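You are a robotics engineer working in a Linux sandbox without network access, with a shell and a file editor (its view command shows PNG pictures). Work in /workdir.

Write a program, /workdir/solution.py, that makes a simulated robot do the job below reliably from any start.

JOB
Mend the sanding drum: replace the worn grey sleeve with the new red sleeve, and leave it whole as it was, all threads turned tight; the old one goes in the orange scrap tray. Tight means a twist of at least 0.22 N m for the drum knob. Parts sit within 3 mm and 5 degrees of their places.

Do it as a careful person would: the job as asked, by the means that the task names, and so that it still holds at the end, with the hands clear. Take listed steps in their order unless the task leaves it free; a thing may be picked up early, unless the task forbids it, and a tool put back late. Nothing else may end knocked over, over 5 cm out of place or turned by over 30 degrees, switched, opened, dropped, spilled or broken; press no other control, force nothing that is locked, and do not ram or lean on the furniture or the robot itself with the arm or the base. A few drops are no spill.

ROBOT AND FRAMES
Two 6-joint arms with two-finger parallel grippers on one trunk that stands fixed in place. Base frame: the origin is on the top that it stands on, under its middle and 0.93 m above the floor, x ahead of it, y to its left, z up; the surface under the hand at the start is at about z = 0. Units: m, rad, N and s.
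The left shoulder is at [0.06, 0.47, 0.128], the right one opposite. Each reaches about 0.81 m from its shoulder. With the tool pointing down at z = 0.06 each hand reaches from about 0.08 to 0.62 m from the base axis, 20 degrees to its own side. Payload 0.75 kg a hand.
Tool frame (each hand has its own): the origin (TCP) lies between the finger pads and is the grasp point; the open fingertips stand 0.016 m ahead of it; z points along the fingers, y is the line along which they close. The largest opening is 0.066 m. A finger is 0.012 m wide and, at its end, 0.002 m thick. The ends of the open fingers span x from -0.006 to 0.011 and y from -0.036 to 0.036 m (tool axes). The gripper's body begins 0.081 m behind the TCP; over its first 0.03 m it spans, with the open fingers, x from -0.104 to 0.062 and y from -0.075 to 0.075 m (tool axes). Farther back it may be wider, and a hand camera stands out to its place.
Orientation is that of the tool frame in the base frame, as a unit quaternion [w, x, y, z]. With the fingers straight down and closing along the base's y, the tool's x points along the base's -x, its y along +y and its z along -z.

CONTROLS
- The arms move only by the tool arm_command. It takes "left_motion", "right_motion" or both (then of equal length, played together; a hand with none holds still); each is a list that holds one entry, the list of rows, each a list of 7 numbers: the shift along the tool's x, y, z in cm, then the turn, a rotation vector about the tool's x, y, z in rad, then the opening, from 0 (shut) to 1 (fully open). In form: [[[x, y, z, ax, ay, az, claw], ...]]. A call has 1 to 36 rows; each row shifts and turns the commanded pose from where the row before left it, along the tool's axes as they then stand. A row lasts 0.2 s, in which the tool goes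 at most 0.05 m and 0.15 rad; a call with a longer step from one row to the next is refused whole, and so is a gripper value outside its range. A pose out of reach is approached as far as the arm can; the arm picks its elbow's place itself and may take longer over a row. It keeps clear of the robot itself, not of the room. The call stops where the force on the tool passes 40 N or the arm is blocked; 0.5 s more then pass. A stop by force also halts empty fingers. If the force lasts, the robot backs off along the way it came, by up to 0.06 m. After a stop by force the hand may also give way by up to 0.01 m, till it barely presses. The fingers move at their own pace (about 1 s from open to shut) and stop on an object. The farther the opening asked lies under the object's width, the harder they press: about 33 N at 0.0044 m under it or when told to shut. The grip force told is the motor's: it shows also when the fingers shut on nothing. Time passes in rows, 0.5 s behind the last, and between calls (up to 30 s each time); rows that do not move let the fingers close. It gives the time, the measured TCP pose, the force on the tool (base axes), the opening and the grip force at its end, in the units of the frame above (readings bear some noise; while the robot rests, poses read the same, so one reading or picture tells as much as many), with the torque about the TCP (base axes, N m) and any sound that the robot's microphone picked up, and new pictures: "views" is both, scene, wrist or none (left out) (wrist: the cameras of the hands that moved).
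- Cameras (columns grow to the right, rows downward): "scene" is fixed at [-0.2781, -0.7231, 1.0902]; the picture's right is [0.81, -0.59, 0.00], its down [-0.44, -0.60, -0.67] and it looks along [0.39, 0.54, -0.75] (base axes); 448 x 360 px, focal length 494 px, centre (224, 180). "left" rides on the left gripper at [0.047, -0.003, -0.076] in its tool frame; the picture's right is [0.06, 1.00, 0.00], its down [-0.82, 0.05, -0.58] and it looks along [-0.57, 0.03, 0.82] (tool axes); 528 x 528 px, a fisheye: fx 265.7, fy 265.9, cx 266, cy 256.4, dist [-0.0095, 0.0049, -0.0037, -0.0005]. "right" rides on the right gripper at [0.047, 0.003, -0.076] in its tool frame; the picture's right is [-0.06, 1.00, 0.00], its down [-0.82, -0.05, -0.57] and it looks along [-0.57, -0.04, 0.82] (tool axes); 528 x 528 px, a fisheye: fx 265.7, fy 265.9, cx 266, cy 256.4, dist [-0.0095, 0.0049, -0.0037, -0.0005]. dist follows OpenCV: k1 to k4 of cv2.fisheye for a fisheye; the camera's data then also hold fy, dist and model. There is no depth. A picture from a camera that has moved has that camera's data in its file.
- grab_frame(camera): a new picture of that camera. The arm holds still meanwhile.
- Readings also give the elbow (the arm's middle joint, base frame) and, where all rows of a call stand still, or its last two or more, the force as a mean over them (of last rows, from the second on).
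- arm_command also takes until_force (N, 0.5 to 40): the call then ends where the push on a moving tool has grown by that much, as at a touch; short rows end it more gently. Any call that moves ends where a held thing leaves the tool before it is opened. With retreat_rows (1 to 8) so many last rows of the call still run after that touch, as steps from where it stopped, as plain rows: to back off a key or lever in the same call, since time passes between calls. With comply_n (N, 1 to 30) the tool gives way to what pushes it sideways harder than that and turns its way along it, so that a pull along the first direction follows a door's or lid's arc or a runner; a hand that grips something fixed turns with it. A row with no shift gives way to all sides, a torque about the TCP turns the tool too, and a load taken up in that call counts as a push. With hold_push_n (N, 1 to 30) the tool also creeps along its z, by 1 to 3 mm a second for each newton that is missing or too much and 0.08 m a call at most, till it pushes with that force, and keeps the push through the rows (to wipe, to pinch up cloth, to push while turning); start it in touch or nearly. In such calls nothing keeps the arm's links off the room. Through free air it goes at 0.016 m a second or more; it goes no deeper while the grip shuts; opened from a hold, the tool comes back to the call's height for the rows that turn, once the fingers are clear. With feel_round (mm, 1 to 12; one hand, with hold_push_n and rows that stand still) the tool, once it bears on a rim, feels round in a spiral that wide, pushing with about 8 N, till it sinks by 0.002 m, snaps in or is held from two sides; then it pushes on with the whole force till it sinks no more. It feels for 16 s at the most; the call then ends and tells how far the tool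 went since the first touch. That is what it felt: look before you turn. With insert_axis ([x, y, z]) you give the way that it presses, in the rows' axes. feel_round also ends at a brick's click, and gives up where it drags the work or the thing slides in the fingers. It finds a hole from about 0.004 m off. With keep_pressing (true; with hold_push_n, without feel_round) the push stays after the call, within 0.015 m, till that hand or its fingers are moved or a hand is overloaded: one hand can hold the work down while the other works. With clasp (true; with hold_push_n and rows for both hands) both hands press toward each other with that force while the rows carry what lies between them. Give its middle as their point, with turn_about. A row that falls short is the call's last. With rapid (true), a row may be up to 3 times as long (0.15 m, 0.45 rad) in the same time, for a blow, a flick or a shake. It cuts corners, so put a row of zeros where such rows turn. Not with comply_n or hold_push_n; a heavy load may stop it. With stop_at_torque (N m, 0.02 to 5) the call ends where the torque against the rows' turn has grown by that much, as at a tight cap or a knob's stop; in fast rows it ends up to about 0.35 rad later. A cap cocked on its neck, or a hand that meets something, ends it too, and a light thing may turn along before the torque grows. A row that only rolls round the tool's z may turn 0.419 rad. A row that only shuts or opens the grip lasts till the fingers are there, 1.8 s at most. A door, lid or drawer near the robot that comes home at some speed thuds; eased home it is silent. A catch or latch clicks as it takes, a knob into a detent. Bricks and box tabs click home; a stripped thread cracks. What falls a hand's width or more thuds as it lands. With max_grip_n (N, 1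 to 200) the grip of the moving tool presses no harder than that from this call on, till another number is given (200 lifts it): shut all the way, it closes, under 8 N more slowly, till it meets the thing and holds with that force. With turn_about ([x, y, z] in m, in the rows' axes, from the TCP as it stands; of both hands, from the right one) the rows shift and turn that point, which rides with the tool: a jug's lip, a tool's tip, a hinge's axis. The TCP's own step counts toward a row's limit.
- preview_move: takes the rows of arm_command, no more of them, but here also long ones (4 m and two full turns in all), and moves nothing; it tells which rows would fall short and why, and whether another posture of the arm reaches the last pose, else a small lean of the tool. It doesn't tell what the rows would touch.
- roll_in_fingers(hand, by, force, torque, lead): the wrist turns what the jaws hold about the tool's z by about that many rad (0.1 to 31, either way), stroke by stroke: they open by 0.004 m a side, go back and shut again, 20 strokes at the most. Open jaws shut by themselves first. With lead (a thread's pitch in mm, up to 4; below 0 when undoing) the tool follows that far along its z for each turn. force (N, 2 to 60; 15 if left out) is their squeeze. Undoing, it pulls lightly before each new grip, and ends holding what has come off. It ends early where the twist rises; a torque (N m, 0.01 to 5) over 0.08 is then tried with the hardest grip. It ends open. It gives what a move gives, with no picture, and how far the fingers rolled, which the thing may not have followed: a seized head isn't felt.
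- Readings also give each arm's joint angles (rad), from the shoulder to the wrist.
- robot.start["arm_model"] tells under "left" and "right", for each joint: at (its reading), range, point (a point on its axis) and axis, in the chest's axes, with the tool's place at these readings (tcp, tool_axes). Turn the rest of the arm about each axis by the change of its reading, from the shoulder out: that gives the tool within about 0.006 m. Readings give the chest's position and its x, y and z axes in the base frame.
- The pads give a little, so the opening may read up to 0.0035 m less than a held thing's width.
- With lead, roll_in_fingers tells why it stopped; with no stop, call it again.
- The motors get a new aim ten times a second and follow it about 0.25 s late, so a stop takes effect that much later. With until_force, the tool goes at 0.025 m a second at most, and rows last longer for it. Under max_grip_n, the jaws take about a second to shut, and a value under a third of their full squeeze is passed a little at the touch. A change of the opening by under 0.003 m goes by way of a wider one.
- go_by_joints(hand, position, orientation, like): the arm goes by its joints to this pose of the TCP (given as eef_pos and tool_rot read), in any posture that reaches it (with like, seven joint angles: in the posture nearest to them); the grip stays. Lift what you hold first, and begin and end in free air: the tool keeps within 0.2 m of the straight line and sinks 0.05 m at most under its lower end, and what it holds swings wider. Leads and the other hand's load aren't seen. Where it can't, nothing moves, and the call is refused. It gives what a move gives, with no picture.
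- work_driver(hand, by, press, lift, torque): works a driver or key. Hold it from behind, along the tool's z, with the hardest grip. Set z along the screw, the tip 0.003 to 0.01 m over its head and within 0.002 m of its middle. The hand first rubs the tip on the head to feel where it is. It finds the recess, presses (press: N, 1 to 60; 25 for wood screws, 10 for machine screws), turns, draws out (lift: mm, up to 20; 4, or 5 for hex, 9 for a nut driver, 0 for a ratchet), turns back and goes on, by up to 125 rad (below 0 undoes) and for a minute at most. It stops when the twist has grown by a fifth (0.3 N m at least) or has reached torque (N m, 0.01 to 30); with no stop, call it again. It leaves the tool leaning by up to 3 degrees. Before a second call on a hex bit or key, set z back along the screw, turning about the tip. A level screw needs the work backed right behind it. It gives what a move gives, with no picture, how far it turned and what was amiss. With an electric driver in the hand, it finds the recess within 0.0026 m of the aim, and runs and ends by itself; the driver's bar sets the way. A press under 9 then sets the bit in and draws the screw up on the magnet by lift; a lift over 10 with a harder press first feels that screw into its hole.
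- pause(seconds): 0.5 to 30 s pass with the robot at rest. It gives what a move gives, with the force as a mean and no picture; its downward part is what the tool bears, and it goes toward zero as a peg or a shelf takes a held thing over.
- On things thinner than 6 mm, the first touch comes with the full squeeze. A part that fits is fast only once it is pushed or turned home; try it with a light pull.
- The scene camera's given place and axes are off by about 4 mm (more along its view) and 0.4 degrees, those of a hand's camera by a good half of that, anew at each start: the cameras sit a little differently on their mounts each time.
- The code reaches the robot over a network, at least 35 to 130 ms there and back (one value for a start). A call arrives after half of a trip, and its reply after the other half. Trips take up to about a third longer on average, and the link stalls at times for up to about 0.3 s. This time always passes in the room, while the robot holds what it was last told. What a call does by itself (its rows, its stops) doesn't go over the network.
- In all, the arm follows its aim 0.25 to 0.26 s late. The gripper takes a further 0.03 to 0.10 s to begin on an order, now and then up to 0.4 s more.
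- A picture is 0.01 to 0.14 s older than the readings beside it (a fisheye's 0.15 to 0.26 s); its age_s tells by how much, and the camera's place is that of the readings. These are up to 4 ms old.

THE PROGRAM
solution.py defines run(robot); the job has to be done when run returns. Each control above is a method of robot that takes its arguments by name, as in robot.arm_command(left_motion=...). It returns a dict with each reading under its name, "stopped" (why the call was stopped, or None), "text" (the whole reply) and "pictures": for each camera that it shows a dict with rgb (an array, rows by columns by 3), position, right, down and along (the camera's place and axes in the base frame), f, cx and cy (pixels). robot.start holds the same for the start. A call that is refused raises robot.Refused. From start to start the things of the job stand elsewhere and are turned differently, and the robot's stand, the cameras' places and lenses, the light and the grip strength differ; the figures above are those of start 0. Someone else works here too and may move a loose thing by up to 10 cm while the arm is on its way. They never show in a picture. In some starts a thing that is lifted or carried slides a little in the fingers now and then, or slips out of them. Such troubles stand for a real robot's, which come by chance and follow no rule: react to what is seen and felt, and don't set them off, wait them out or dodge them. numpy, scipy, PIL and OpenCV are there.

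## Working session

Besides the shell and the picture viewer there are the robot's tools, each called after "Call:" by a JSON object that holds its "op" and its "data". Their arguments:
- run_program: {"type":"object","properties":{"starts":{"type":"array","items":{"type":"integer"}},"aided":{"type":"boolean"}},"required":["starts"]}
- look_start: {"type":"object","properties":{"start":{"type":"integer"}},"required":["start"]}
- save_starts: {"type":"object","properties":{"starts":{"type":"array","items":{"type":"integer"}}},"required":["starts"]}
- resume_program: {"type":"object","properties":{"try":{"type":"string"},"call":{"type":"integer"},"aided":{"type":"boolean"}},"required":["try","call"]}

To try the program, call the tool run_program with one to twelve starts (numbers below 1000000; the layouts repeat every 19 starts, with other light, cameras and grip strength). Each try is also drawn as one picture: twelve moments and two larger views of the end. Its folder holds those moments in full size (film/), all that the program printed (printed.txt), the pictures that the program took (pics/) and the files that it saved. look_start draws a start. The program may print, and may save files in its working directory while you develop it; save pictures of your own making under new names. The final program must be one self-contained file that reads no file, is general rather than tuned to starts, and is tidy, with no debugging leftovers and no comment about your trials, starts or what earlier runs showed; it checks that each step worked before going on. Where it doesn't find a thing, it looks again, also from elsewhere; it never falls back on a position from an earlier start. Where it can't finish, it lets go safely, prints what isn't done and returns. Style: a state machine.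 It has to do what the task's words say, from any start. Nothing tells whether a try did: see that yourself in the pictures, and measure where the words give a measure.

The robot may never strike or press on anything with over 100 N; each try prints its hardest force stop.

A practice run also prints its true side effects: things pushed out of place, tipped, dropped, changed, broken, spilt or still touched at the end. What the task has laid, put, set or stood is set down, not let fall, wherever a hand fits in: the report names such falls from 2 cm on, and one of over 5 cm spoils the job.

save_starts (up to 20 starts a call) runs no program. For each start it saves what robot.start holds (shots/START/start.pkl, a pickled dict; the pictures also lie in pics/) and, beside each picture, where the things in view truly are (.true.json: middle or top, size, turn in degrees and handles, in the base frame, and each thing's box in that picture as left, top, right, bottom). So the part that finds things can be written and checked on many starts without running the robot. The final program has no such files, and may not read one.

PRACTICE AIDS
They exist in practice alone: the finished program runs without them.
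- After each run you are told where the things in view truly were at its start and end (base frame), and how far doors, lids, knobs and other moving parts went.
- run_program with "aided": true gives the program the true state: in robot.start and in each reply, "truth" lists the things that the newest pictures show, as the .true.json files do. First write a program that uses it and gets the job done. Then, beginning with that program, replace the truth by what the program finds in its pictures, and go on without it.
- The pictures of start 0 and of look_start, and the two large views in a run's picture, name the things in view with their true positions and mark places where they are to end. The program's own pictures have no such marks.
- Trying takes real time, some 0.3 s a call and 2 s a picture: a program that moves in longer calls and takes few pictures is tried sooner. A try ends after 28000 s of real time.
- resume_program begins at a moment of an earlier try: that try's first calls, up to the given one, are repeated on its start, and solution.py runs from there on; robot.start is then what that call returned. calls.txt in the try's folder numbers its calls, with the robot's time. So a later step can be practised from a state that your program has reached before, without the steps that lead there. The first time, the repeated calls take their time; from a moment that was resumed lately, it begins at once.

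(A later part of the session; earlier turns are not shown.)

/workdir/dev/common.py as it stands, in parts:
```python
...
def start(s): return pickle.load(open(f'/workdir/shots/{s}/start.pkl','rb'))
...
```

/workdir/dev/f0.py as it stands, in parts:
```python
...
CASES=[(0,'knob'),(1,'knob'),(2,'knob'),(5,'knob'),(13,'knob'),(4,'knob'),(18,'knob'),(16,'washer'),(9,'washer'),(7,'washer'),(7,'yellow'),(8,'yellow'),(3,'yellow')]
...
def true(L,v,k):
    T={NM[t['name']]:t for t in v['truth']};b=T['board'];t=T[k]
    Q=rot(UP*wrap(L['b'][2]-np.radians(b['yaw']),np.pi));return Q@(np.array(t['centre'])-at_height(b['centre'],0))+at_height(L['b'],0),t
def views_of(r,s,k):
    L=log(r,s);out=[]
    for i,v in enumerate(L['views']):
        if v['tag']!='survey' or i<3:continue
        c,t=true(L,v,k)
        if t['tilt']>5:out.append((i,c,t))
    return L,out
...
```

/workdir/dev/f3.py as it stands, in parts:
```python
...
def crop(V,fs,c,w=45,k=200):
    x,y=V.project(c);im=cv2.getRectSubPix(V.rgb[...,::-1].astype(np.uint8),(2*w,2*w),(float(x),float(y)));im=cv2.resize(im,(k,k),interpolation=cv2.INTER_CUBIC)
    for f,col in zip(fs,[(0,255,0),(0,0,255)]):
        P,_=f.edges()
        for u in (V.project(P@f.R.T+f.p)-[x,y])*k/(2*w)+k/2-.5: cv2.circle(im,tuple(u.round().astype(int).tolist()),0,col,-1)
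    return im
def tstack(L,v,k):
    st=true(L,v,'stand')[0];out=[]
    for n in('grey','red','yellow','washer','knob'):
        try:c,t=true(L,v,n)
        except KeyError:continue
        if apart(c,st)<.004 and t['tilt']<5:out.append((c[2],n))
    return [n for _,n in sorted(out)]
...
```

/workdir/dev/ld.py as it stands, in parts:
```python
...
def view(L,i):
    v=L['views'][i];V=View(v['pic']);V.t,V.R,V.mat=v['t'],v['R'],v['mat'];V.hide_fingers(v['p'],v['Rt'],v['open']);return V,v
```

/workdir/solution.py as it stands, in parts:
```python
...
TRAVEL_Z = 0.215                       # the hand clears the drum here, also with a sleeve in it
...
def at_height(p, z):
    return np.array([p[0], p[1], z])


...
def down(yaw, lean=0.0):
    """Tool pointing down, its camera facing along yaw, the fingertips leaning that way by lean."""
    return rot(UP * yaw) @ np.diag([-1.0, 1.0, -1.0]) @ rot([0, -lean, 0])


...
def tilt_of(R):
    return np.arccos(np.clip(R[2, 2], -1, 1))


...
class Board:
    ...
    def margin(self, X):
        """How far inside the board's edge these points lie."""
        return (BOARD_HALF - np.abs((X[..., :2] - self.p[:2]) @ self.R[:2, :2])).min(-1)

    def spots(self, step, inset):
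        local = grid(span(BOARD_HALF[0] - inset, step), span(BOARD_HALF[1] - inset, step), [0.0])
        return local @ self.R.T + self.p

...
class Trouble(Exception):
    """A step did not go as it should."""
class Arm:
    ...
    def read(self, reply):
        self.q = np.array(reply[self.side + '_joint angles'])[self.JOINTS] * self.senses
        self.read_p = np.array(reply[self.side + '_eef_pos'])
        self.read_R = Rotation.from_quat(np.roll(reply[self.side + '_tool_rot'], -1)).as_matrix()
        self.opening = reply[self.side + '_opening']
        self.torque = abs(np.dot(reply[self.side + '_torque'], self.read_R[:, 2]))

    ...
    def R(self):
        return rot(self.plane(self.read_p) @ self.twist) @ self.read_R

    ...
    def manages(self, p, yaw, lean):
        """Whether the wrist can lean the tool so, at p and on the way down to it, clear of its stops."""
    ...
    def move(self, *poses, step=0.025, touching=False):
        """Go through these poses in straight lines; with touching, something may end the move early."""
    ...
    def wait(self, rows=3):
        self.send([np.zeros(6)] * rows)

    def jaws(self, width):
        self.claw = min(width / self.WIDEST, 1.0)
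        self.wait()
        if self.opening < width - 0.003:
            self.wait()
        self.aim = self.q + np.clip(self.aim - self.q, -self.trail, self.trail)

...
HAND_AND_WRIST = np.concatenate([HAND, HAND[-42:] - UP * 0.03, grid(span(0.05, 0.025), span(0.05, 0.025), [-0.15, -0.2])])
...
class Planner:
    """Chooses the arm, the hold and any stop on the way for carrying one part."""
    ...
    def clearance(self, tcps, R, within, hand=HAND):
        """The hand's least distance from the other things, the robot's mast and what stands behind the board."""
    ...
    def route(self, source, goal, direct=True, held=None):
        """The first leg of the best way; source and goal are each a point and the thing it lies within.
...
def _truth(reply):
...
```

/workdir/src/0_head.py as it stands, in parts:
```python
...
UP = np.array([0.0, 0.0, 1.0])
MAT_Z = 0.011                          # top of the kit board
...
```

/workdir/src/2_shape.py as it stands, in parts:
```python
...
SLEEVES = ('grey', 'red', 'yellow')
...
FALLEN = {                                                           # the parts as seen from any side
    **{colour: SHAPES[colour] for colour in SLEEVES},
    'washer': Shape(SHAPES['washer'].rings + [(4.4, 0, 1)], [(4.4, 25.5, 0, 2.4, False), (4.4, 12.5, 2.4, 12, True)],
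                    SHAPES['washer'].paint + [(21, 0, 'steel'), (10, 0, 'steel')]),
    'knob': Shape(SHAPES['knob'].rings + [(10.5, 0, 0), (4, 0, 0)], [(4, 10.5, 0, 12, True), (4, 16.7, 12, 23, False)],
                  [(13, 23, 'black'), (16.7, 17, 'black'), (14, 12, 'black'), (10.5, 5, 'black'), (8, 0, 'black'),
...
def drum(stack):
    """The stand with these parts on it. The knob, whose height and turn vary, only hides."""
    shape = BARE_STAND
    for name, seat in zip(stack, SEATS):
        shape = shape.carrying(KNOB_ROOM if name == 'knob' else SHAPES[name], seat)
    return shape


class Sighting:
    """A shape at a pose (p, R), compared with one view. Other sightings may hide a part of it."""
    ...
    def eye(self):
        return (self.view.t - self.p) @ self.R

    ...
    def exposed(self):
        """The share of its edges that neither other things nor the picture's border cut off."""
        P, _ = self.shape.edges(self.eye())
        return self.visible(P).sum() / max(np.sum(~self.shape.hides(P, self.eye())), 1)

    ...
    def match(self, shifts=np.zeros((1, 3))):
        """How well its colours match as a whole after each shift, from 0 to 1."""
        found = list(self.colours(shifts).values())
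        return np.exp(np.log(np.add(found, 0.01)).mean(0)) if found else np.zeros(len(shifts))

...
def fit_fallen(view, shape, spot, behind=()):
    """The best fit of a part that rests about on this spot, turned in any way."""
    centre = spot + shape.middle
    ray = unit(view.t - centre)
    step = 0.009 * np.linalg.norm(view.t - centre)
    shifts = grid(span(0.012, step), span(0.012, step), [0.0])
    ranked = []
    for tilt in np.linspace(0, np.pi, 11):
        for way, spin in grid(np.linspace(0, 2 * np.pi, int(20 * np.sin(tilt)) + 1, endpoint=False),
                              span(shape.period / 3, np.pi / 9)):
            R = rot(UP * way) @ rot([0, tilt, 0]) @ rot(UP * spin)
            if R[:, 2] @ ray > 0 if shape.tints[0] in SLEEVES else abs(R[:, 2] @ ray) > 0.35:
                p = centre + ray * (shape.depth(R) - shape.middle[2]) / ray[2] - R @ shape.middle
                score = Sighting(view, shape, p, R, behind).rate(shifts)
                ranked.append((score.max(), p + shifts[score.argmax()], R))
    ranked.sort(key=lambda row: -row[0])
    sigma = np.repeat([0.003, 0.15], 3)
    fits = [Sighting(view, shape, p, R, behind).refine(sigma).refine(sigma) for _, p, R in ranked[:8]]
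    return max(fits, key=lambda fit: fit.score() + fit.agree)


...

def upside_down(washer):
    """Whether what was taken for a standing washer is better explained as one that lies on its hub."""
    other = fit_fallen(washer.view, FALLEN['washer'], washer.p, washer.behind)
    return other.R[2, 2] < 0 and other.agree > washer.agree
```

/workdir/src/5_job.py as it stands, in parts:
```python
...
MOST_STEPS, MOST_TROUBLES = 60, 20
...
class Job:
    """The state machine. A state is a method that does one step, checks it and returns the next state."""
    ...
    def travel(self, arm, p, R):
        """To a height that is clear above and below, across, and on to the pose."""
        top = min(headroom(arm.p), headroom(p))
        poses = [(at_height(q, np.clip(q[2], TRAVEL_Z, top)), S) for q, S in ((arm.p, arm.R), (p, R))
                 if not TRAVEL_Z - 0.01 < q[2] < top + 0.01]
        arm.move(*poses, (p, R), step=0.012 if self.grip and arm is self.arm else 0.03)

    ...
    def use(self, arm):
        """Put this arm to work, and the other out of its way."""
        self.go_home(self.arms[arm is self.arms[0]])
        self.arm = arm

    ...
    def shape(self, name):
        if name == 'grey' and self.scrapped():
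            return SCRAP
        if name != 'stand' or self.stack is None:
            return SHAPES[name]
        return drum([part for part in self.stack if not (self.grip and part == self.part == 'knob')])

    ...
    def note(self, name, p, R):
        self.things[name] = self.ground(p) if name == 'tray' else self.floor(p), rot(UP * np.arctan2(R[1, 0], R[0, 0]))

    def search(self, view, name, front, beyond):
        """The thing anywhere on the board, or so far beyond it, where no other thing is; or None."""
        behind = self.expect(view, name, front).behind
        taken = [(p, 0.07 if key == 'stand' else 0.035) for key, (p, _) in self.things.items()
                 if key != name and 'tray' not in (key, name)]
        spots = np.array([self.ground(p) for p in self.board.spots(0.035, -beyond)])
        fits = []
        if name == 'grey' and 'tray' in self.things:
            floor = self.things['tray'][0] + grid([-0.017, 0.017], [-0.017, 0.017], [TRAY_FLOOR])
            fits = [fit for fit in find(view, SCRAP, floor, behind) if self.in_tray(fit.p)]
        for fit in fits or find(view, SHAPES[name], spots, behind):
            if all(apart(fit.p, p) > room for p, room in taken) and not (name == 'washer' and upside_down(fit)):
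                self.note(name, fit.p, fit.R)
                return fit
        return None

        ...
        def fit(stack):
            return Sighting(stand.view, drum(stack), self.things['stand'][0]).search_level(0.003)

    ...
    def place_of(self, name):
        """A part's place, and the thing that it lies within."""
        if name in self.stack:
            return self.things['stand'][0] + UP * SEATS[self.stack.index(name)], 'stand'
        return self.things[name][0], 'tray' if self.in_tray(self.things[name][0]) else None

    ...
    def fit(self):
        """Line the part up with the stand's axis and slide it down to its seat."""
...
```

Call:
{"op": "run_program", "data": {"starts": [0,1,16,7], "aided": true}}

```text
start 0: the program ran to its end; ended at 802 s after 337 calls; force stops 0; side effects: none; picture: runs/027_start0/film.png
truly, at the start (base frame, m): sanding drum stand middle [0.276, -0.001, 0.079], turned -52.0 degrees; new red sleeve middle [0.129, 0.009, 0.03], turned 23.0 degrees; yellow sleeve middle [0.276, -0.001, 0.104], turned -52.0 degrees; flange washer middle [0.276, -0.001, 0.129], turned -52.0 degrees; drum knob middle [0.276, -0.001, 0.146], turned -52.0 degrees; worn grey sleeve middle [0.276, -0.001, 0.066], turned -52.0 degrees; scrap top [0.208, -0.199, 0.015], turned -86.0 degrees; orange scrap tray middle [0.208, -0.199, 0.025], turned -86.0 degrees; sanding drum kit board middle [0.243, 0.024, 0.006], turned -86.0 degrees; sanding drum leaflet middle [0.605, -0.107, 0.133], turned -92.0 degrees
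truly, at the end (base frame, m): sanding drum stand middle [0.277, 0.0, 0.079], turned -51.0 degrees; new red sleeve middle [0.129, 0.009, 0.03], turned 23.0 degrees; yellow sleeve middle [0.276, 0.001, 0.104], turned -51.0 degrees; flange washer middle [0.277, 0.001, 0.129], turned -51.0 degrees; drum knob middle [0.273, 0.131, 0.023], turned -136.0 degrees; worn grey sleeve middle [0.276, 0.001, 0.066], turned -51.0 degrees; scrap top [0.207, -0.199, 0.015], turned -86.0 degrees; long cardboard box middle [0.29, -0.73, 0.1], turned -178.0 degrees; orange scrap tray middle [0.207, -0.199, 0.025], turned -86.0 degrees; spare bar lamp middle [0.078, 0.717, 0.011], turned -172.0 degrees
Trouble in deliver: the left arm stopped: the held thing left the tool
Trouble in plan: there is no way to carry the knob
Trouble in plan: there is no way to carry the knob
Trouble in plan: there is no way to carry the knob
Trouble in plan: there is no way to carry the knob
Trouble in plan: there is no way to carry the knob
Trouble in plan: there is no way to carry the knob
Trouble in plan: there is no way to carry the knob
Trouble in plan: there is no way to carry the knob
Trouble in plan: there is no way to carry the knob
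Trouble in plan: there is no way to carry the knob
Trouble in plan: there is no way to carry the knob
Trouble in plan: there is no way to carry the knob
Trouble in plan: there is no way to carry the knob
Trouble in plan: there is no way to carry the knob
Trouble in plan: there is no way to carry the knob
Trouble in plan: there is no way to carry the knob
Trouble in plan: there is no way to carry the knob
Trouble in plan: there is no way to carry the knob
Trouble in plan: there is no way to carry the knob
Trouble in plan: there is no way to carry the knob
Trouble in plan: there is no way to carry the knob
Trouble in plan: there is no way to carry the knob
Trouble in plan: there is no way to carry the knob
Trouble in plan: there is no way to carry the knob
Trouble in plan: there is no way to carry the knob
Trouble in plan: there is no way to carry the knob
Trouble in plan: there is no way to carry the knob
Trouble in plan: there is no way to carry the knob
Trouble in plan: there is no way to carry the knob
Trouble in plan: there is no way to carry the knob
Trouble in plan: there is no way to carry the knob
Trouble in plan: there is no way to carry the knob
Trouble in plan: there is no way to carry the knob
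Trouble in plan: there is no way to carry the knob
Trouble in plan: there is no way to carry the knob
Trouble in plan: there is no way to carry the knob
Trouble in plan: there is no way to carry the knob
Trouble in plan: there is no way to carry the knob
Trouble in plan: there is no way to carry the knob
Trouble in plan: there is no way to carry the knob
Not done: put the red on the drum; put the knob on the drum; tighten the knob; put the grey in the tray

start 1: the program ran to its end; ended at 941 s after 363 calls; force stops 1, the hardest at 49 N; side effects: none; picture: runs/027_start1/film.png
truly, at the start (base frame, m): sanding drum stand middle [0.221, -0.091, 0.079], turned -101.0 degrees; new red sleeve middle [0.211, 0.148, 0.03], turned -43.0 degrees; yellow sleeve middle [0.221, -0.091, 0.104], turned -101.0 degrees; flange washer middle [0.221, -0.091, 0.129], turned -101.0 degrees; drum knob middle [0.221, -0.091, 0.146], turned -101.0 degrees; worn grey sleeve middle [0.221, -0.091, 0.066], turned -101.0 degrees; scrap top [0.211, -0.271, 0.015], turned -97.0 degrees; long cardboard box middle [0.34, -0.68, 0.1], turned -178.0 degrees; orange scrap tray middle [0.211, -0.271, 0.025], turned -97.0 degrees
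truly, at the end (base frame, m): sanding drum stand middle [0.221, -0.091, 0.079], turned -101.0 degrees; new red sleeve middle [0.211, 0.148, 0.03], turned -43.0 degrees; yellow sleeve middle [0.329, -0.205, 0.03], turned -100.0 degrees; flange washer middle [0.217, 0.002, 0.017], turned 119.0 degrees; drum knob middle [0.299, 0.041, 0.023], turned -25.0 degrees; worn grey sleeve middle [0.221, -0.09, 0.066], turned -101.0 degrees; scrap top [0.211, -0.271, 0.015], turned -97.0 degrees; long cardboard box middle [0.34, -0.68, 0.1], turned -178.0 degrees; orange scrap tray middle [0.211, -0.271, 0.025], turned -97.0 degrees; spare bar lamp middle [0.128, 0.767, 0.011], turned -172.0 degrees; sanding drum kit board middle [0.289, -0.06, 0.006], turned -97.0 degrees
Trouble in deliver: the right arm stopped: the held thing left the tool
Trouble in fetch: the knob is not where it was
Trouble in deliver: the left arm stopped: the held thing left the tool
Trouble in deliver: the right arm stopped: the held thing left the tool
Trouble in deliver: the right arm stopped: the held thing left the tool
Trouble in fetch: the right arm stopped: stopped in row 3 (right hand): the force on the tool passed its limit at 49 N (the readings are from after th
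Trouble in fetch: the washer is not where it was
Trouble in fetch: the washer is not where it was
Trouble in fetch: the washer is not where it was
Trouble in deliver: the right arm stopped: the held thing left the tool
Trouble in deliver: the right arm stopped: the held thing left the tool
Trouble in deliver: the right arm stopped: the held thing left the tool
Not done: put the red on the drum; put the yellow on the drum; put the washer on the drum; put the knob on the drum; tighten the knob; put the grey in the tray

start 16: the program ran to its end; ended at 486 s after 256 calls; force stops 0; side effects: none; picture: runs/027_start16/film.png
truly, at the start (base frame, m): sanding drum stand middle [0.371, 0.067, 0.079], turned -86.0 degrees; new red sleeve middle [0.221, 0.134, 0.03], turned -113.0 degrees; yellow sleeve middle [0.371, 0.067, 0.104], turned -86.0 degrees; flange washer middle [0.371, 0.067, 0.129], turned -86.0 degrees; drum knob middle [0.371, 0.067, 0.146], turned -86.0 degrees; worn grey sleeve middle [0.371, 0.067, 0.066], turned -86.0 degrees; scrap top [0.294, -0.164, 0.015], turned -89.0 degrees; orange scrap tray middle [0.294, -0.164, 0.025], turned -89.0 degrees; sanding drum kit board middle [0.341, 0.057, 0.006], turned -89.0 degrees; sanding drum leaflet middle [0.663, 0.013, 0.133], turned -91.0 degrees
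truly, at the end (base frame, m): sanding drum stand middle [0.371, 0.068, 0.079], turned -86.0 degrees; new red sleeve middle [0.221, 0.134, 0.03], turned -113.0 degrees; yellow sleeve middle [0.352, 0.159, 0.03], turned -79.0 degrees; flange washer middle [0.441, 0.189, 0.017], turned -88.0 degrees; drum knob middle [0.285, -0.037, 0.023], turned 106.0 degrees; worn grey sleeve middle [0.371, 0.068, 0.066], turned -86.0 degrees; scrap top [0.294, -0.164, 0.015], turned -89.0 degrees; long cardboard box middle [0.34, -0.68, 0.1], turned -178.0 degrees; orange scrap tray middle [0.294, -0.164, 0.025], turned -89.0 degrees; spare bar lamp middle [0.128, 0.767, 0.011], turned -172.0 degrees; sanding drum kit board middle [0.341, 0.057, 0.006], turned -89.0 degrees
Trouble in deliver: the left arm stopped: the held thing left the tool
Trouble in deliver: the left arm stopped: the held thing left the tool
Trouble in deliver: the left arm stopped: the held thing left the tool
Trouble in deliver: the left arm stopped: the held thing left the tool
Trouble in deliver: the left arm stopped: the held thing left the tool
Trouble in deliver: the left arm stopped: the held thing left the tool
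Trouble in deliver: the left arm stopped: the held thing left the tool
Trouble in deliver: the left arm stopped: the held thing left the tool
Not done: put the red on the drum; put the yellow on the drum; put the washer on the drum; put the knob on the drum; tighten the knob; put the grey in the tray

start 7: the program ran to its end; ended at 647 s after 182 calls; force stops 0; side effects: none; picture: runs/027_start7/film.png
truly, at the start (base frame, m): sanding drum stand middle [0.273, 0.013, 0.079], turned -82.0 degrees; new red sleeve middle [0.212, 0.158, 0.03], turned -149.0 degrees; yellow sleeve middle [0.273, 0.013, 0.104], turned -82.0 degrees; flange washer middle [0.273, 0.013, 0.129], turned -82.0 degrees; drum knob middle [0.273, 0.013, 0.146], turned -82.0 degrees; worn grey sleeve middle [0.273, 0.013, 0.066], turned -82.0 degrees; scrap top [0.264, -0.173, 0.015], turned -88.0 degrees; orange scrap tray middle [0.264, -0.173, 0.025], turned -88.0 degrees; sanding drum kit board middle [0.305, 0.049, 0.006], turned -88.0 degrees; sanding drum leaflet middle [0.614, -0.033, 0.133], turned -82.0 degrees
truly, at the end (base frame, m): sanding drum stand middle [0.273, 0.013, 0.079], turned -81.0 degrees; new red sleeve middle [0.212, 0.158, 0.03], turned -149.0 degrees; yellow sleeve middle [0.273, 0.013, 0.104], turned -81.0 degrees; flange washer middle [0.273, 0.013, 0.129], turned -81.0 degrees; drum knob middle [0.039, -0.045, 0.012], turned 5.0 degrees; worn grey sleeve middle [0.273, 0.013, 0.066], turned -81.0 degrees; scrap top [0.264, -0.173, 0.015], turned -88.0 degrees; long cardboard box middle [0.34, -0.68, 0.1], turned -178.0 degrees; orange scrap tray middle [0.264, -0.173, 0.025], turned -88.0 degrees; spare bar lamp middle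 [0.128, 0.767, 0.011], turned -172.0 degrees
Trouble in deliver: the left arm stopped: the held thing left the tool
Trouble in deliver: the left arm stopped: the held thing left the tool
Not all things are in sight.
Not done: put the red on the drum; put the knob on the drum; tighten the knob; put the grey in the tray
```

```bash
cd /workdir; cat > dev/fl.sh <<'E'
#!/bin/bash
# fl.sh RUN START [n]: fall story
grep -n -E "^##|FALLEN.*tilt|righting|room|taken|TRUTH|STOP|== right_up|Error|File" /workdir/runs/$(printf %03d $1)_start$2/log.txt | grep -v -E "torque grew|held thing left|## DROP" | sed -E "s/\{[^}]*\}//; s/ +/ /g" | cut -c1-${4:-190} | awk -F: '{k=$0;sub(/^[0-9]+:/,"",k);if(k!=p)print;p=k}' | head -${3:-40}
E
chmod +x dev/fl.sh; for s in 0 1 16 7; do echo "--- $s"; dev/fl.sh 27 $s 45; done
```

```text
--- 0
122:## LANDED [0.273, 0.131, 0.023] 0 stand [0.277, 0.0, 0.079] tray [0.207, -0.199, 0.025]
137:## Trouble in plan: there is no way to carry the knob
697:## Not done: put the red on the drum; put the knob on the drum; tighten the knob; put the grey in the tray
--- 1
129:## LANDED [0.287, -0.178, 0.026] 55 stand [0.221, -0.091, 0.079] tray [0.211, -0.271, 0.025]
175:## Trouble in fetch: the knob is not where it was
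209: FALLEN least 0.83 knob 0.85 x1.00 [299.7, -178.4, 23.5] tilt 58 err [0.6, 0.3, 3.6] T[0.287, -0.178, 0.026] 52.0 tilt 55 -179.0
210:== right_up knob t=391 real=710
211: righting right [ 16. 22. -35.]
212: room [305.5, 38.2, 11.0] -45
217: taken [-1.2, -0.0, 16.5] [ 0.52 0.13 -0.84] q [ 1.086 0.094 2.201 -0.539 0.642 -1.23 ]
218: TRUTH knob [0.287, -0.179, 0.027] 53 -> [0.279, -0.175, 0.2] 31
219: TRUTH knob [0.279, -0.175, 0.2] 31 -> [0.313, 0.042, 0.111] 6
220: TRUTH knob [0.313, 0.042, 0.111] 6 -> [0.313, 0.041, 0.07] 5
222: TRUTH knob [0.313, 0.041, 0.07] 5 -> [0.301, 0.04, 0.035] 7
251:## LANDED [0.296, 0.038, 0.023] 0 stand [0.221, -0.091, 0.079] tray [0.211, -0.271, 0.025]
280:## LANDED [0.299, 0.041, 0.023] 0 stand [0.221, -0.091, 0.079] tray [0.211, -0.271, 0.025]
317:## LANDED [0.269, -0.15, 0.027] 25 stand [0.221, -0.091, 0.079] tray [0.211, -0.271, 0.025]
341: STOP stopped in row 3 (right hand): the force on the tool passed its limit at 49 N (the readings are from after the stop); the commande [-1.4, -1.5, 3.5] 0.01
342:## Trouble in fetch: the right arm stopped: stopped in row 3 (right hand): the force on the tool passed its limit at 49 N (the readings are from after the stop); the commanded pose is no
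366:## Trouble in fetch: the washer is not where it was
427: FALLEN least 0.88 washer 0.89 x1.00 [271.8, -147.3, 19.7] tilt 26 err [0.9, 0.5, -1.9] T[0.27, -0.149, 0.027] -118.0 tilt 25 -49.0
428:== right_up washer t=723 real=1195
429: righting right [-49. -15. 11.]
430: room [354.9, -351.7, 11.0] -105
435: taken [4.1, -0.0, 14.6] [-0.18 0.04 -0.98] q [ 0.855 0.246 1.944 0.265 0.955 -1.587]
436: TRUTH washer [0.275, -0.145, 0.028] 26 -> [0.272, -0.149, 0.197] 14
437: TRUTH washer [0.272, -0.149, 0.197] 14 -> [0.355, -0.346, 0.055] 10
439: TRUTH washer [0.355, -0.346, 0.054] 10 -> [0.359, -0.352, 0.026] 8
467:## LANDED [0.217, 0.006, 0.017] 0 stand [0.221, -0.091, 0.079] tray [0.211, -0.271, 0.025]
500:## LANDED [0.217, 0.002, 0.017] 0 stand [0.221, -0.091, 0.079] tray [0.211, -0.271, 0.025]
539:## LANDED [0.329, -0.205, 0.03] 0 stand [0.221, -0.091, 0.079] tray [0.211, -0.271, 0.025]
564:## test ends
567:## Not done: put the red on the drum; put the yellow on the drum; put the washer on the drum; put the knob on the drum; tighten the knob; put the grey in the tray
--- 16
126:## LANDED [0.285, -0.039, 0.023] 0 stand [0.371, 0.068, 0.079] tray [0.294, -0.164, 0.025]
156:## LANDED [0.286, -0.04, 0.023] 0 stand [0.371, 0.068, 0.079] tray [0.294, -0.164, 0.025]
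185:## LANDED [0.285, -0.037, 0.023] 0 stand [0.371, 0.068, 0.079] tray [0.294, -0.164, 0.025]
213:## LANDED [0.42, 0.147, 0.017] 0 stand [0.371, 0.068, 0.079] tray [0.294, -0.164, 0.025]
274:## LANDED [0.441, 0.189, 0.017] 0 stand [0.371, 0.068, 0.079] tray [0.294, -0.164, 0.025]
302:## LANDED [0.371, 0.069, 0.104] 0 stand [0.371, 0.068, 0.079] tray [0.294, -0.164, 0.025]
331:## LANDED [0.352, 0.159, 0.03] 0 stand [0.371, 0.068, 0.079] tray [0.294, -0.164, 0.025]
356:## test ends
359:## Not done: put the red on the drum; put the yellow on the drum; put the washer on the drum; put the knob on the drum; tighten the knob; put the grey in the tray
--- 7
113:## LANDED [0.284, 0.119, 0.023] 0 stand [0.273, 0.013, 0.079] tray [0.264, -0.173, 0.025]
144:## LANDED [0.039, -0.045, 0.012] 180 stand [0.273, 0.013, 0.079] tray [0.264, -0.173, 0.025]
278:## Not all things are in sight.
281:## Not done: put the red on the drum; put the knob on the drum; tighten the knob; put the grey in the tray
```

```bash
cd /workdir; sed -n 322,342p runs/027_start1/log.txt | cut -c1-200; python - <<'E'
p='src/2_shape.py';s=open(p).read()
a=s.index("def upside_down")
s=s[:a]+'''def toppled(name, fit):
    """Whether what was taken for a standing part is better explained as one that lies or leans."""
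    other = fit_fallen(fit.view, FALLEN[name], fit.p, fit.behind)
    return tilt_of(other.R) > 0.25 and other.agree > fit.agree and other.match()[0] > 0.55
'''
s=s.replace("            if R[:, 2] @ ray > 0 if shape.tints[0] in SLEEVES else abs(R[:, 2] @ ray) > 0.35:","            if tilt < 1.6 if shape.tints[0] in SLEEVES else abs(R[:, 2] @ ray) > 0.35:")
open(p,'w').write(s)
p='src/5_job.py';s=open(p).read()
s=s.replace("not (name == 'washer' and upside_down(fit))","not (name == self.part and toppled(name, fit))")
open(p,'w').write(s)
E
cat > dev/drop2.py <<'E'

# ---- throw test
PLAN=['knob','washer','yellow','knob','washer','red','knob','washer','washer'];_rng=[None];_todo=list(PLAN)
MOST_TROUBLES=30;MOST_STEPS=90
_plan=Job.plan;_deliver=Job.deliver;_throw=[0]
def plan(self):
    if _rng[0] is None:_rng[0]=np.random.default_rng(int(abs(self.robot.start['left_eef_pos'][0]*1e4)+abs(self.robot.start['right_eef_pos'][1]*1e6)))
    if self.grip or len(self.stack)>1:return _plan(self)
    note('## READY',{k:_T[k]['tilt'] for k in('knob','washer','yellow','red')},round(_now[0]))
    if not _todo:note('## test ends');return self.give_up
    q=self.part=_todo[0];self.tag='plan';pl=Planner(self.arms,self.board,self.things,q);here=self.place_of(q)
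    self.leg=pl.route(here,(self.things['stand'][0],'stand'),False);self.use(self.leg.arm);_throw[0]=1;return self.fetch
def deliver(self):
    if not _throw[0]:return _deliver(self)
    _throw[0]=0;_todo.pop(0);r=_rng[0];arm=self.arm;pl=Planner(self.arms,self.board,self.things,self.part)
    for _ in range(2000):
        p=at_height(pl.spots[r.integers(len(pl.spots))],r.uniform(.1,.17));yaw=r.uniform(-2,2);lean=r.uniform(.6,1.3)
        if self.board.margin(p)>.06 and pl.clearance(p[None],down(yaw,lean),None,HAND_AND_WRIST)[0]>.02 and arm.manages(p,yaw,lean):break
    hi=at_height(p,TRAVEL_Z);self.travel(arm,hi,down(yaw));arm.move((hi,down(yaw,lean)),(p,down(yaw,lean)));arm.jaws(arm.WIDEST);arm.wait(10);arm.move((hi,down(yaw,lean)),(hi,down(yaw)))
    g=self.grip;self.grip=None;_truth(self.robot.grab_frame(camera='scene'));self.grip=g
    t=_T[self.part];note('## LANDED',self.part,t['centre'],t['tilt'],'stand',_T['stand']['centre'][:2],'tray',_T['tray']['centre'][:2])
    raise Trouble('held thing left')
plan.__name__='plan';Job.plan=plan;deliver.__name__='deliver';Job.deliver=deliver
def print(*a):note('##',*a)
E
./mk.sh dev; cat dev/drop2.py >> solution.py
```

```text
  [51] t610 r n 272 p [281.9, -213.6, 294.1] ax [0.4 1. ] yaw 1 off [0.1, 1.0, 3.1] [ 2.9 -0.7  3.7] o 0.0413 F [0.7, 0.3, -5.0] elb 1.422
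      SEARCH stand 0.73 {'blue': 0.59} x1.00 [226.1, -92.6, 11.9] tilt 0 err [2.0, -1.2, 0.4] T[0.221, -0.091, 0.079] -101.0 tilt 0
      on knob None rise None
      stack ['grey', 'yellow']
      sight stand 0.77 {'blue': 0.6, 'grey': 0.75, 'yellow': 0.56} x1.00 [225.7, -92.2, 10.9] tilt 1 err [0.8, -0.2, -0.6] T[0.221, -0.091, 0.079] -101.0 tilt 0
      sight tray 0.95 {'orange': 0.54, 'not orange': 0.74} x1.00 [213.7, -272.3, 11.9] tilt 0 err [1.1, -1.0, 0.9] T[0.211, -0.271, 0.025] -97.0 tilt 0
      sight knob 0.91 {'black': 0.65, 'brass': 0.38} x1.00 [302.8, 41.1, 10.7] tilt 0 err [-0.6, 1.2, -0.8] T[0.299, 0.041, 0.023] -25.0 tilt 0
      SEARCH washer 0.74 {'steel': 0.67} x0.88 [274.7, -150.5, 10.8] tilt 0 err [3.1, 0.3, -10.2] T[0.269, -0.15, 0.027] -117.0 tilt 25
== plan washer t=610 real=1021
      leg yellow right c1.9 lean 0.0 [0. 0.] [ 0.331  -0.2275  0.011 ]
      leg washer right c27.3 lean 0.6 [120.   0.] [0.1866 0.0539 0.011 ]
== fetch washer t=610 real=1022
      jaws 0.042 0.0413 p [282.1, -213.8, 296.9]
  [52] t622 r n 163 p [281.4, -159.7, 220.5] ax [-13.4  29.4] yaw 118 off [0.8, -5.1, 7.6] [ 1.8 -2.9  2. ] o 0.0413 F [0.8, 0.3, 3.8] elb 1.78
      sight stand 0.75 {'blue': 0.64, 'grey': 0.69, 'yellow': 0.53} x1.00 [224.4, -92.2, 10.6] tilt 0 err [-0.1, -1.0, -0.9] T[0.221, -0.091, 0.079] -101.0 tilt 0
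      sight knob 0.85 {'black': 0.67, 'brass': 0.34} x1.00 [302.6, 40.4, 10.5] tilt 0 err [-0.7, 0.5, -1.0] T[0.299, 0.041, 0.023] -25.0 tilt 0
      sight washer 0.59 {'steel': 0.72} x0.87 [271.9, -150.0, 10.7] tilt 0 err [0.3, 0.8, -10.3] T[0.269, -0.15, 0.027] -117.0 tilt 25
  [53] t626 r n 43 p [277.9, -153.8, 46.2] ax [-14.9  28.1] yaw 119 off [2.8, -7.3, 5.8] [ 0.9 -2.9  0.6] o 0.0413 F [0.8, 0.6, 3.6] elb 2.073
      sight washer 0.49 {'steel': 0.65} x0.89 [270.4, -150.2, 11.5] tilt 0 err [-1.2, 0.6, -9.5] T[0.269, -0.15, 0.027] -117.0 tilt 25
   STOP stopped in row 3 (right hand): the force on the tool passed its limit at 49 N (the readings are from after the stop); the commande [-1.4, -1.5, 3.5] 0.01
## Trouble in fetch: the right arm stopped: stopped in row 3 (right hand): the force on the tool passed its limit at 49 N (the readings are from after the stop); the commanded pose is now the measured
1814 solution.py
```

Call:
{"op": "run_program", "data": {"starts": [0,1,16,7], "aided": true}}

```text
start 0: the program ran to its end; ended at 1871 s after 654 calls; force stops 1, the hardest at 42 N; side effects: none; picture: runs/028_start0/film.png
truly, at the start (base frame, m): sanding drum stand middle [0.276, -0.001, 0.079], turned -52.0 degrees; new red sleeve middle [0.129, 0.009, 0.03], turned 23.0 degrees; yellow sleeve middle [0.276, -0.001, 0.104], turned -52.0 degrees; flange washer middle [0.276, -0.001, 0.129], turned -52.0 degrees; drum knob middle [0.276, -0.001, 0.146], turned -52.0 degrees; worn grey sleeve middle [0.276, -0.001, 0.066], turned -52.0 degrees; scrap top [0.208, -0.199, 0.015], turned -86.0 degrees; orange scrap tray middle [0.208, -0.199, 0.025], turned -86.0 degrees; sanding drum kit board middle [0.243, 0.024, 0.006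], turned -86.0 degrees; sanding drum leaflet middle [0.605, -0.107, 0.133], turned -92.0 degrees
truly, at the end (base frame, m): sanding drum stand middle [0.274, -0.001, 0.079], turned -54.0 degrees; new red sleeve middle [0.319, 0.196, 0.03], turned 81.0 degrees; yellow sleeve middle [0.173, 0.219, 0.03], turned -103.0 degrees; flange washer middle [0.233, 0.105, 0.017], turned 29.0 degrees; drum knob middle [0.121, 0.116, 0.023], turned 60.0 degrees; worn grey sleeve middle [0.274, -0.001, 0.066], turned -54.0 degrees; scrap top [0.208, -0.199, 0.015], turned -86.0 degrees; long cardboard box middle [0.29, -0.73, 0.1], turned -178.0 degrees; orange scrap tray middle [0.208, -0.199, 0.025], turned -86.0 degrees; spare bar lamp middle [0.078, 0.717, 0.011], turned -172.0 degrees

start 1: the program ran to its end; ended at 2794 s after 826 calls; force stops 0; side effects: none; picture: runs/028_start1/film.png
truly, at the start (base frame, m): sanding drum stand middle [0.221, -0.091, 0.079], turned -101.0 degrees; new red sleeve middle [0.211, 0.148, 0.03], turned -43.0 degrees; yellow sleeve middle [0.221, -0.091, 0.104], turned -101.0 degrees; flange washer middle [0.221, -0.091, 0.129], turned -101.0 degrees; drum knob middle [0.221, -0.091, 0.146], turned -101.0 degrees; worn grey sleeve middle [0.221, -0.091, 0.066], turned -101.0 degrees; scrap top [0.211, -0.271, 0.015], turned -97.0 degrees; long cardboard box middle [0.34, -0.68, 0.1], turned -178.0 degrees; orange scrap tray middle [0.211, -0.271, 0.025], turned -97.0 degrees
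truly, at the end (base frame, m): sanding drum stand middle [0.221, -0.092, 0.079], turned -101.0 degrees; new red sleeve middle [0.394, -0.023, 0.03], turned -64.0 degrees; yellow sleeve middle [0.397, 0.146, 0.03], turned 152.0 degrees; flange washer middle [0.324, -0.198, 0.017], turned 4.0 degrees; drum knob middle [0.256, 0.16, 0.023], turned -119.0 degrees; worn grey sleeve middle [0.221, -0.092, 0.066], turned -102.0 degrees; scrap top [0.211, -0.271, 0.015], turned -97.0 degrees; long cardboard box middle [0.34, -0.68, 0.1], turned -178.0 degrees; orange scrap tray middle [0.211, -0.271, 0.025], turned -97.0 degrees; spare bar lamp middle [0.128, 0.767, 0.011], turned -172.0 degrees; sanding drum kit board middle [0.289, -0.06, 0.006], turned -97.0 degrees

start 16: the program ran to its end; ended at 1594 s after 597 calls; force stops 0; side effects: none; picture: runs/028_start16/film.png
truly, at the start (base frame, m): sanding drum stand middle [0.371, 0.067, 0.079], turned -86.0 degrees; new red sleeve middle [0.221, 0.134, 0.03], turned -113.0 degrees; yellow sleeve middle [0.371, 0.067, 0.104], turned -86.0 degrees; flange washer middle [0.371, 0.067, 0.129], turned -86.0 degrees; drum knob middle [0.371, 0.067, 0.146], turned -86.0 degrees; worn grey sleeve middle [0.371, 0.067, 0.066], turned -86.0 degrees; scrap top [0.294, -0.164, 0.015], turned -89.0 degrees; orange scrap tray middle [0.294, -0.164, 0.025], turned -89.0 degrees; sanding drum kit board middle [0.341, 0.057, 0.006], turned -89.0 degrees; sanding drum leaflet middle [0.663, 0.013, 0.133], turned -91.0 degrees
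truly, at the end (base frame, m): sanding drum stand middle [0.372, 0.068, 0.079], turned -85.0 degrees; new red sleeve middle [0.214, 0.303, 0.03], turned -21.0 degrees; yellow sleeve middle [0.338, 0.198, 0.03], turned -51.0 degrees; flange washer middle [0.288, 0.16, 0.017], turned -130.0 degrees; drum knob middle [0.377, 0.277, 0.023], turned -23.0 degrees; worn grey sleeve middle [0.372, 0.068, 0.066], turned -84.0 degrees; scrap top [0.293, -0.18, 0.015], turned -91.0 degrees; long cardboard box middle [0.34, -0.68, 0.1], turned -178.0 degrees; orange scrap tray middle [0.293, -0.18, 0.025], turned -91.0 degrees; spare bar lamp middle [0.128, 0.767, 0.011], turned -172.0 degrees

start 7: the program ran to its end; ended at 1133 s after 501 calls; force stops 0; side effects: none; picture: runs/028_start7/film.png
truly, at the start (base frame, m): sanding drum stand middle [0.273, 0.013, 0.079], turned -82.0 degrees; new red sleeve middle [0.212, 0.158, 0.03], turned -149.0 degrees; yellow sleeve middle [0.273, 0.013, 0.104], turned -82.0 degrees; flange washer middle [0.273, 0.013, 0.129], turned -82.0 degrees; drum knob middle [0.273, 0.013, 0.146], turned -82.0 degrees; worn grey sleeve middle [0.273, 0.013, 0.066], turned -82.0 degrees; scrap top [0.264, -0.173, 0.015], turned -88.0 degrees; orange scrap tray middle [0.264, -0.173, 0.025], turned -88.0 degrees; sanding drum kit board middle [0.305, 0.049, 0.006], turned -88.0 degrees; sanding drum leaflet middle [0.614, -0.033, 0.133], turned -82.0 degrees
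truly, at the end (base frame, m): sanding drum stand middle [0.274, 0.014, 0.079], turned -80.0 degrees; new red sleeve middle [0.412, 0.282, 0.03], turned -123.0 degrees; yellow sleeve middle [0.413, -0.01, 0.03], turned -13.0 degrees; flange washer middle [0.311, 0.174, 0.017], turned -45.0 degrees; drum knob middle [0.31, 0.278, 0.023], turned 103.0 degrees; worn grey sleeve middle [0.273, 0.015, 0.066], turned -80.0 degrees; scrap top [0.264, -0.173, 0.015], turned -88.0 degrees; long cardboard box middle [0.34, -0.68, 0.1], turned -178.0 degrees; orange scrap tray middle [0.264, -0.173, 0.025], turned -88.0 degrees; spare bar lamp middle [0.128, 0.767, 0.011], turned -172.0 degrees
```

```bash
cd /workdir; cat > dev/fl.sh <<'E'
#!/bin/bash
# fl.sh RUN START [n]: fall story
grep -n -E "^##|FALLEN.*tilt|righting|taken|STOP|Error|File" /workdir/runs/$(printf %03d $1)_start$2/log.txt | grep -v -E "torque grew|held thing left|## DROP" | sed -E "s/\{[^}]*\}//; s/ +/ /g; s/ stand \[.*//; s/ q \[.*//; s/x[01]\.[0-9]+ \[[^]]*\]//; s/T\[[^]]*\] [-0-9.]+/T/; s/## //; s/least //" | cut -c1-${4:-150} | awk -F: '{k=$0;sub(/^[0-9]+:/,"",k);if(k!=p)print;p=k}' | head -${3:-40}
E
for s in 0 1 16 7; do echo "--- $s"; dev/fl.sh 28 $s 90 | grep -v taken; done
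```

```text
--- 0
162:READY 281
178:LANDED knob [0.19, 0.07, 0.023] 0
194:READY 335
208:LANDED washer [0.322, -0.183, 0.017] 0
222:READY 403
238:LANDED yellow [0.246, 0.152, 0.037] 90
243: STOP stopped in row 5 (left hand): the force on the tool passed its limit at 42 N (the readings are from after the stop); the commanded [-0.4, 0.
244:Trouble in recover: the left arm stopped: stopped in row 5 (left hand): the force on the tool passed its limit at 42 N (the readings are from afte
259: FALLEN 0.88 yellow 0.95  tilt 88 err [-1.0, 0.6, 5.8] T tilt 90 38.0
261: righting left [ 38. -37. 50.]
323:READY 579
340:LANDED knob [0.337, 0.26, 0.026] 55
461: FALLEN 0.72 knob 0.75  tilt 96 err [0.5, -2.3, -1.6] T tilt 55 61.0
463: righting left [61. 0. 57.]
468:Trouble in right_up: the knob does not lie where it seemed to
584: FALLEN 0.72 knob 0.76  tilt 142 err [2.1, -1.2, 3.3] T tilt 55 62.0
586: righting left [ 92. -37. 57.]
591:Trouble in right_up: the knob does not lie where it seemed to
707: FALLEN 0.72 knob 0.74  tilt 97 err [0.3, -5.3, 0.6] T tilt 55 59.0
709: righting left [59. 7. 57.]
756: FALLEN 0.84 knob 0.89  tilt 54 err [-0.9, 1.3, -4.0] T tilt 56 177.0
758: righting left [177. -22. 31.]
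779:READY 1475
795:LANDED washer [0.338, -0.21, 0.017] 0
810:READY 1534
826:LANDED red [0.325, 0.191, 0.03] 0
842:READY 1597
859:LANDED knob [0.186, 0.054, 0.027] 56
875: FALLEN 0.88 knob 0.89  tilt 57 err [0.1, -0.6, -0.6] T tilt 56 64.0
877: righting left [ 64. -30. 27.]
899:READY 1728
913:LANDED washer [0.231, 0.155, 0.017] 0
931:READY 1803
947:LANDED washer [0.233, 0.1, 0.017] 0
963:READY 1860
964:test ends
967:Not done: put the red on the drum; put the yellow on the drum; put the washer on the drum; put the knob on the drum; tighten the knob; put the gre
--- 1
182:READY 274
199:LANDED knob [0.319, 0.007, 0.027] 56
229: FALLEN 0.86 knob 0.91  tilt 52 err [-1.5, -1.7, -5.4] T tilt 56 -31.0
231: righting left [-31. 7. 57.]
254: FALLEN 0.88 knob 0.89  tilt 22 err [0.5, 0.8, -2.7] T tilt 0 168.0
256: righting left [348. 0. -22.]
279: FALLEN 0.88 knob 0.89  tilt 16 err [-3.7, 0.8, 2.1] T tilt 0 -59.0
281: righting left [-44. -15. 1.]
312:READY 550
326:LANDED washer [0.35, -0.181, 0.017] 0
341:READY 612
356:LANDED yellow [0.412, 0.104, 0.037] 90
382: FALLEN 0.87 yellow 0.99  tilt 93 err [-3.6, -0.4, 5.0] T tilt 90 94.0
384: righting left [ 94. -37. 56.]
406:READY 744
423:LANDED knob [0.349, -0.048, 0.029] 90
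517: FALLEN 0.76 knob 0.89  tilt 89 err [0.7, 1.5, -1.1] T tilt 90 -137.0
519: righting right [ 43. 7. -37.]
602: FALLEN 0.78 knob 0.79  tilt 102 err [-0.8, 0.0, 1.4] T tilt 56 118.0
604: righting left [298. 22. -37.]
627:READY 1186
641:LANDED washer [0.37, 0.087, 0.017] 0
658:READY 1255
675:LANDED red [0.394, -0.023, 0.03] 0
707:READY 1336
723:LANDED knob [0.321, 0.148, 0.026] 55
819: FALLEN 0.76 knob 0.77  tilt 84 err [-2.7, -1.2, 3.0] T tilt 55 22.0
821: righting left [ 22. -30. 54.]
825:Trouble in right_up: the knob does not lie where it seemed to
916: FALLEN 0.76 knob 0.76  tilt 85 err [-2.2, 0.7, 1.2] T tilt 55 22.0
918: righting left [ 22. -30. 55.]
922:Trouble in right_up: the knob does not lie where it seemed to
1073: FALLEN 0.66 knob 0.69  tilt 125 err [2.3, -6.7, 8.4] T tilt 55 24.0
1075: righting left [ 24. -37. 57.]
1079:Trouble in right_up: the knob does not lie where it seemed to
1179: FALLEN 0.75 knob 0.77  tilt 108 err [-1.8, 0.5, 1.5] T tilt 55 2.0
1181: righting left [ 2. -30. 57.]
1186:Trouble in right_up: the knob does not lie where it seemed to
1323: FALLEN 0.69 knob 0.71  tilt 101 err [-2.6, -0.5, -0.7] T tilt 55 -19.0
1325: righting left [-19. -22. 57.]
1346: FALLEN 0.88 knob 0.88  tilt 27 err [-2.3, 2.9, 0.5] T tilt 0 -96.0
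1348: righting left [ 84. 0. -27.]
1370:READY 2653
1387:LANDED washer [0.302, 0.027, 0.017] 0
1402:READY 2717
1419:LANDED washer [0.326, -0.188, 0.017] 0
1434:READY 2785
1435:test ends
1438:Not done: put the red on the drum; put the yellow on the drum; put the washer on the drum; put the knob on the drum; tighten the knob; put the gr
--- 16
165:READY 266
183:LANDED knob [0.316, -0.065, 0.029] 90
231: FALLEN 0.83 knob 0.86  tilt 93 err [3.4, -6.2, -7.1] T tilt 90 -29.0
233: righting right [301. -30. 57.]
297: FALLEN 0.82 knob 0.87  tilt 55 err [1.3, -1.4, 2.2] T tilt 45 97.0
299: righting left [277. 30. -25.]
322:READY 610
338:LANDED washer [0.331, -0.076, 0.017] 0
354:READY 674
368:LANDED yellow [0.338, 0.199, 0.03] 0
384:READY 732
400:LANDED knob [0.38, 0.289, 0.026] 55
416:READY 789
432:LANDED washer [0.31, -0.007, 0.017] 0
449:READY 854
465:LANDED red [0.282, 0.272, 0.037] 90
482: FALLEN 0.88 red 0.95  tilt 90 err [-0.6, 0.4, -0.3] T tilt 90 63.0
484: righting left [ 63. -37. 53.]
560: FALLEN 0.80 knob 0.87  tilt 54 err [0.0, -0.7, -4.1] T tilt 55 -167.0
562: righting left [ 13. 22. -32.]
608: FALLEN 0.84 knob 0.87  tilt 18 err [-1.3, -2.0, 5.7] T tilt 0 53.0
610: righting left [53. 0. 18.]
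642:READY 1219
657:LANDED knob [0.306, 0.295, 0.027] 56
727: FALLEN 0.80 knob 0.82  tilt 54 err [-1.3, -1.4, -5.9] T tilt 56 134.0
729: righting left [314. 22. -31.]
752:READY 1462
768:LANDED washer [0.245, 0.112, 0.017] 0
784:READY 1527
802:LANDED washer [0.288, 0.16, 0.017] 0
818:READY 1583
819:test ends
822:Not done: put the red on the drum; put the yellow on the drum; put the washer on the drum; put the knob on the drum; tighten the knob; put the gre
--- 7
198:READY 308
216:LANDED knob [0.336, 0.315, 0.026] 49
242: FALLEN 0.87 knob 0.87  tilt 61 err [1.1, -0.7, 2.4] T tilt 55 46.0
244: righting left [226. 30. -32.]
266:READY 454
281:LANDED washer [0.352, 0.132, 0.017] 0
297:READY 514
313:LANDED yellow [0.376, 0.015, 0.037] 90
347: FALLEN 0.86 yellow 0.95  tilt 90 err [0.7, -0.1, -0.4] T tilt 90 -89.0
349: righting right [-89. -37. 53.]
373:READY 662
390:LANDED knob [0.271, 0.24, 0.023] 0
429: FALLEN 0.84 knob 0.93  tilt 53 err [0.2, -1.0, -0.1] T tilt 55 -20.0
431: righting left [-20. -22. 31.]
451:READY 833
468:LANDED washer [0.401, 0.147, 0.017] 0
484:READY 892
501:LANDED red [0.412, 0.282, 0.03] 0
516:READY 948
531:LANDED knob [0.31, 0.274, 0.023] 0
544:READY 1006
563:LANDED washer [0.249, 0.248, 0.017] 0
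576:READY 1071
593:LANDED washer [0.311, 0.174, 0.017] 0
607:READY 1123
608:test ends
611:Not done: put the red on the drum; put the yellow on the drum; put the washer on the drum; put the knob on the drum; tighten the knob; put the gre
```

```bash
cd /workdir/dev; cat > f8.py <<'E'
from f3 import *
out=[]
for s in(0,1,16,7):
    L=log(28,s);last=None;n=0
    for i,v in enumerate(L['views']):
        if v['tag'] not in('survey','right_up') or v['stack'] is None or 'knob' in v['stack'] or v['part']!='knob':continue
        c,t=true(L,v,'knob')
        if c[2]>.04:continue
        V,_=view(L,i);st=at_height(true(L,v,'stand')[0],MAT_Z);stack=tstack(L,v,'knob')
        if Sighting(V,FALLEN['knob'],c-UP*.011,np.eye(3),[Sighting(V,drum(stack),st)]).exposed()<.9:continue
        key=(tuple(t['centre']),t['tilt'],v['h'],tuple((v['p']/.03).round()))
        if key in [o[0] for o in out]:continue
        out.append((key,s,i,{k:v[k] for k in('pic','t','R','mat','p','Rt','open','tag')},st,stack,c,t))
for s,k in CASES:
    if k!='knob' or s==4:continue
    L,vs=views_of(21,s,k)
    for i,c,t in vs[:6]:
        v=L['views'][i];V,_=view(L,i);st=at_height(true(L,v,'stand')[0],MAT_Z);stack=tstack(L,v,'knob')
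        if Sighting(V,FALLEN['knob'],c-UP*.011,np.eye(3),[Sighting(V,drum(stack),st)]).exposed()<.9:continue
        out.append((None,100+s,i,{k:v[k] for k in('pic','t','R','mat','p','Rt','open','tag')},st,stack,c,t))
pickle.dump(out,open('knobviews.pkl','wb'))
import collections;print(len(out),collections.Counter((o[7]['tilt'],o[3]['tag']) for o in out))
rows=[]
for o in [o for o in out if 30<o[7]['tilt']<100][:60]:
    V,_=view({'views':[o[3]]},0);d=np.linalg.norm(V.t-o[6]);im=crop(V,[],o[6],int(9/d),150);cv2.putText(im,f"{o[1]}:{o[2]} {o[7]['tilt']}",(2,12),0,.45,(0,255,255),1);rows.append(im)
cv2.imwrite('z.png',sheet(rows+[rows[0]*0]*(-len(rows)%10),10))
E
python f8.py
```

```text
143 Counter({(55, 'survey'): 26, (180, 'survey'): 24, (56, 'survey'): 21, (0, 'survey'): 20, (55, 'right_up'): 14, (90, 'survey'): 11, (56, 'right_up'): 9, (0, 'right_up'): 8, (90, 'right_up'): 4, (45, 'survey'): 4, (45, 'right_up'): 2})
```

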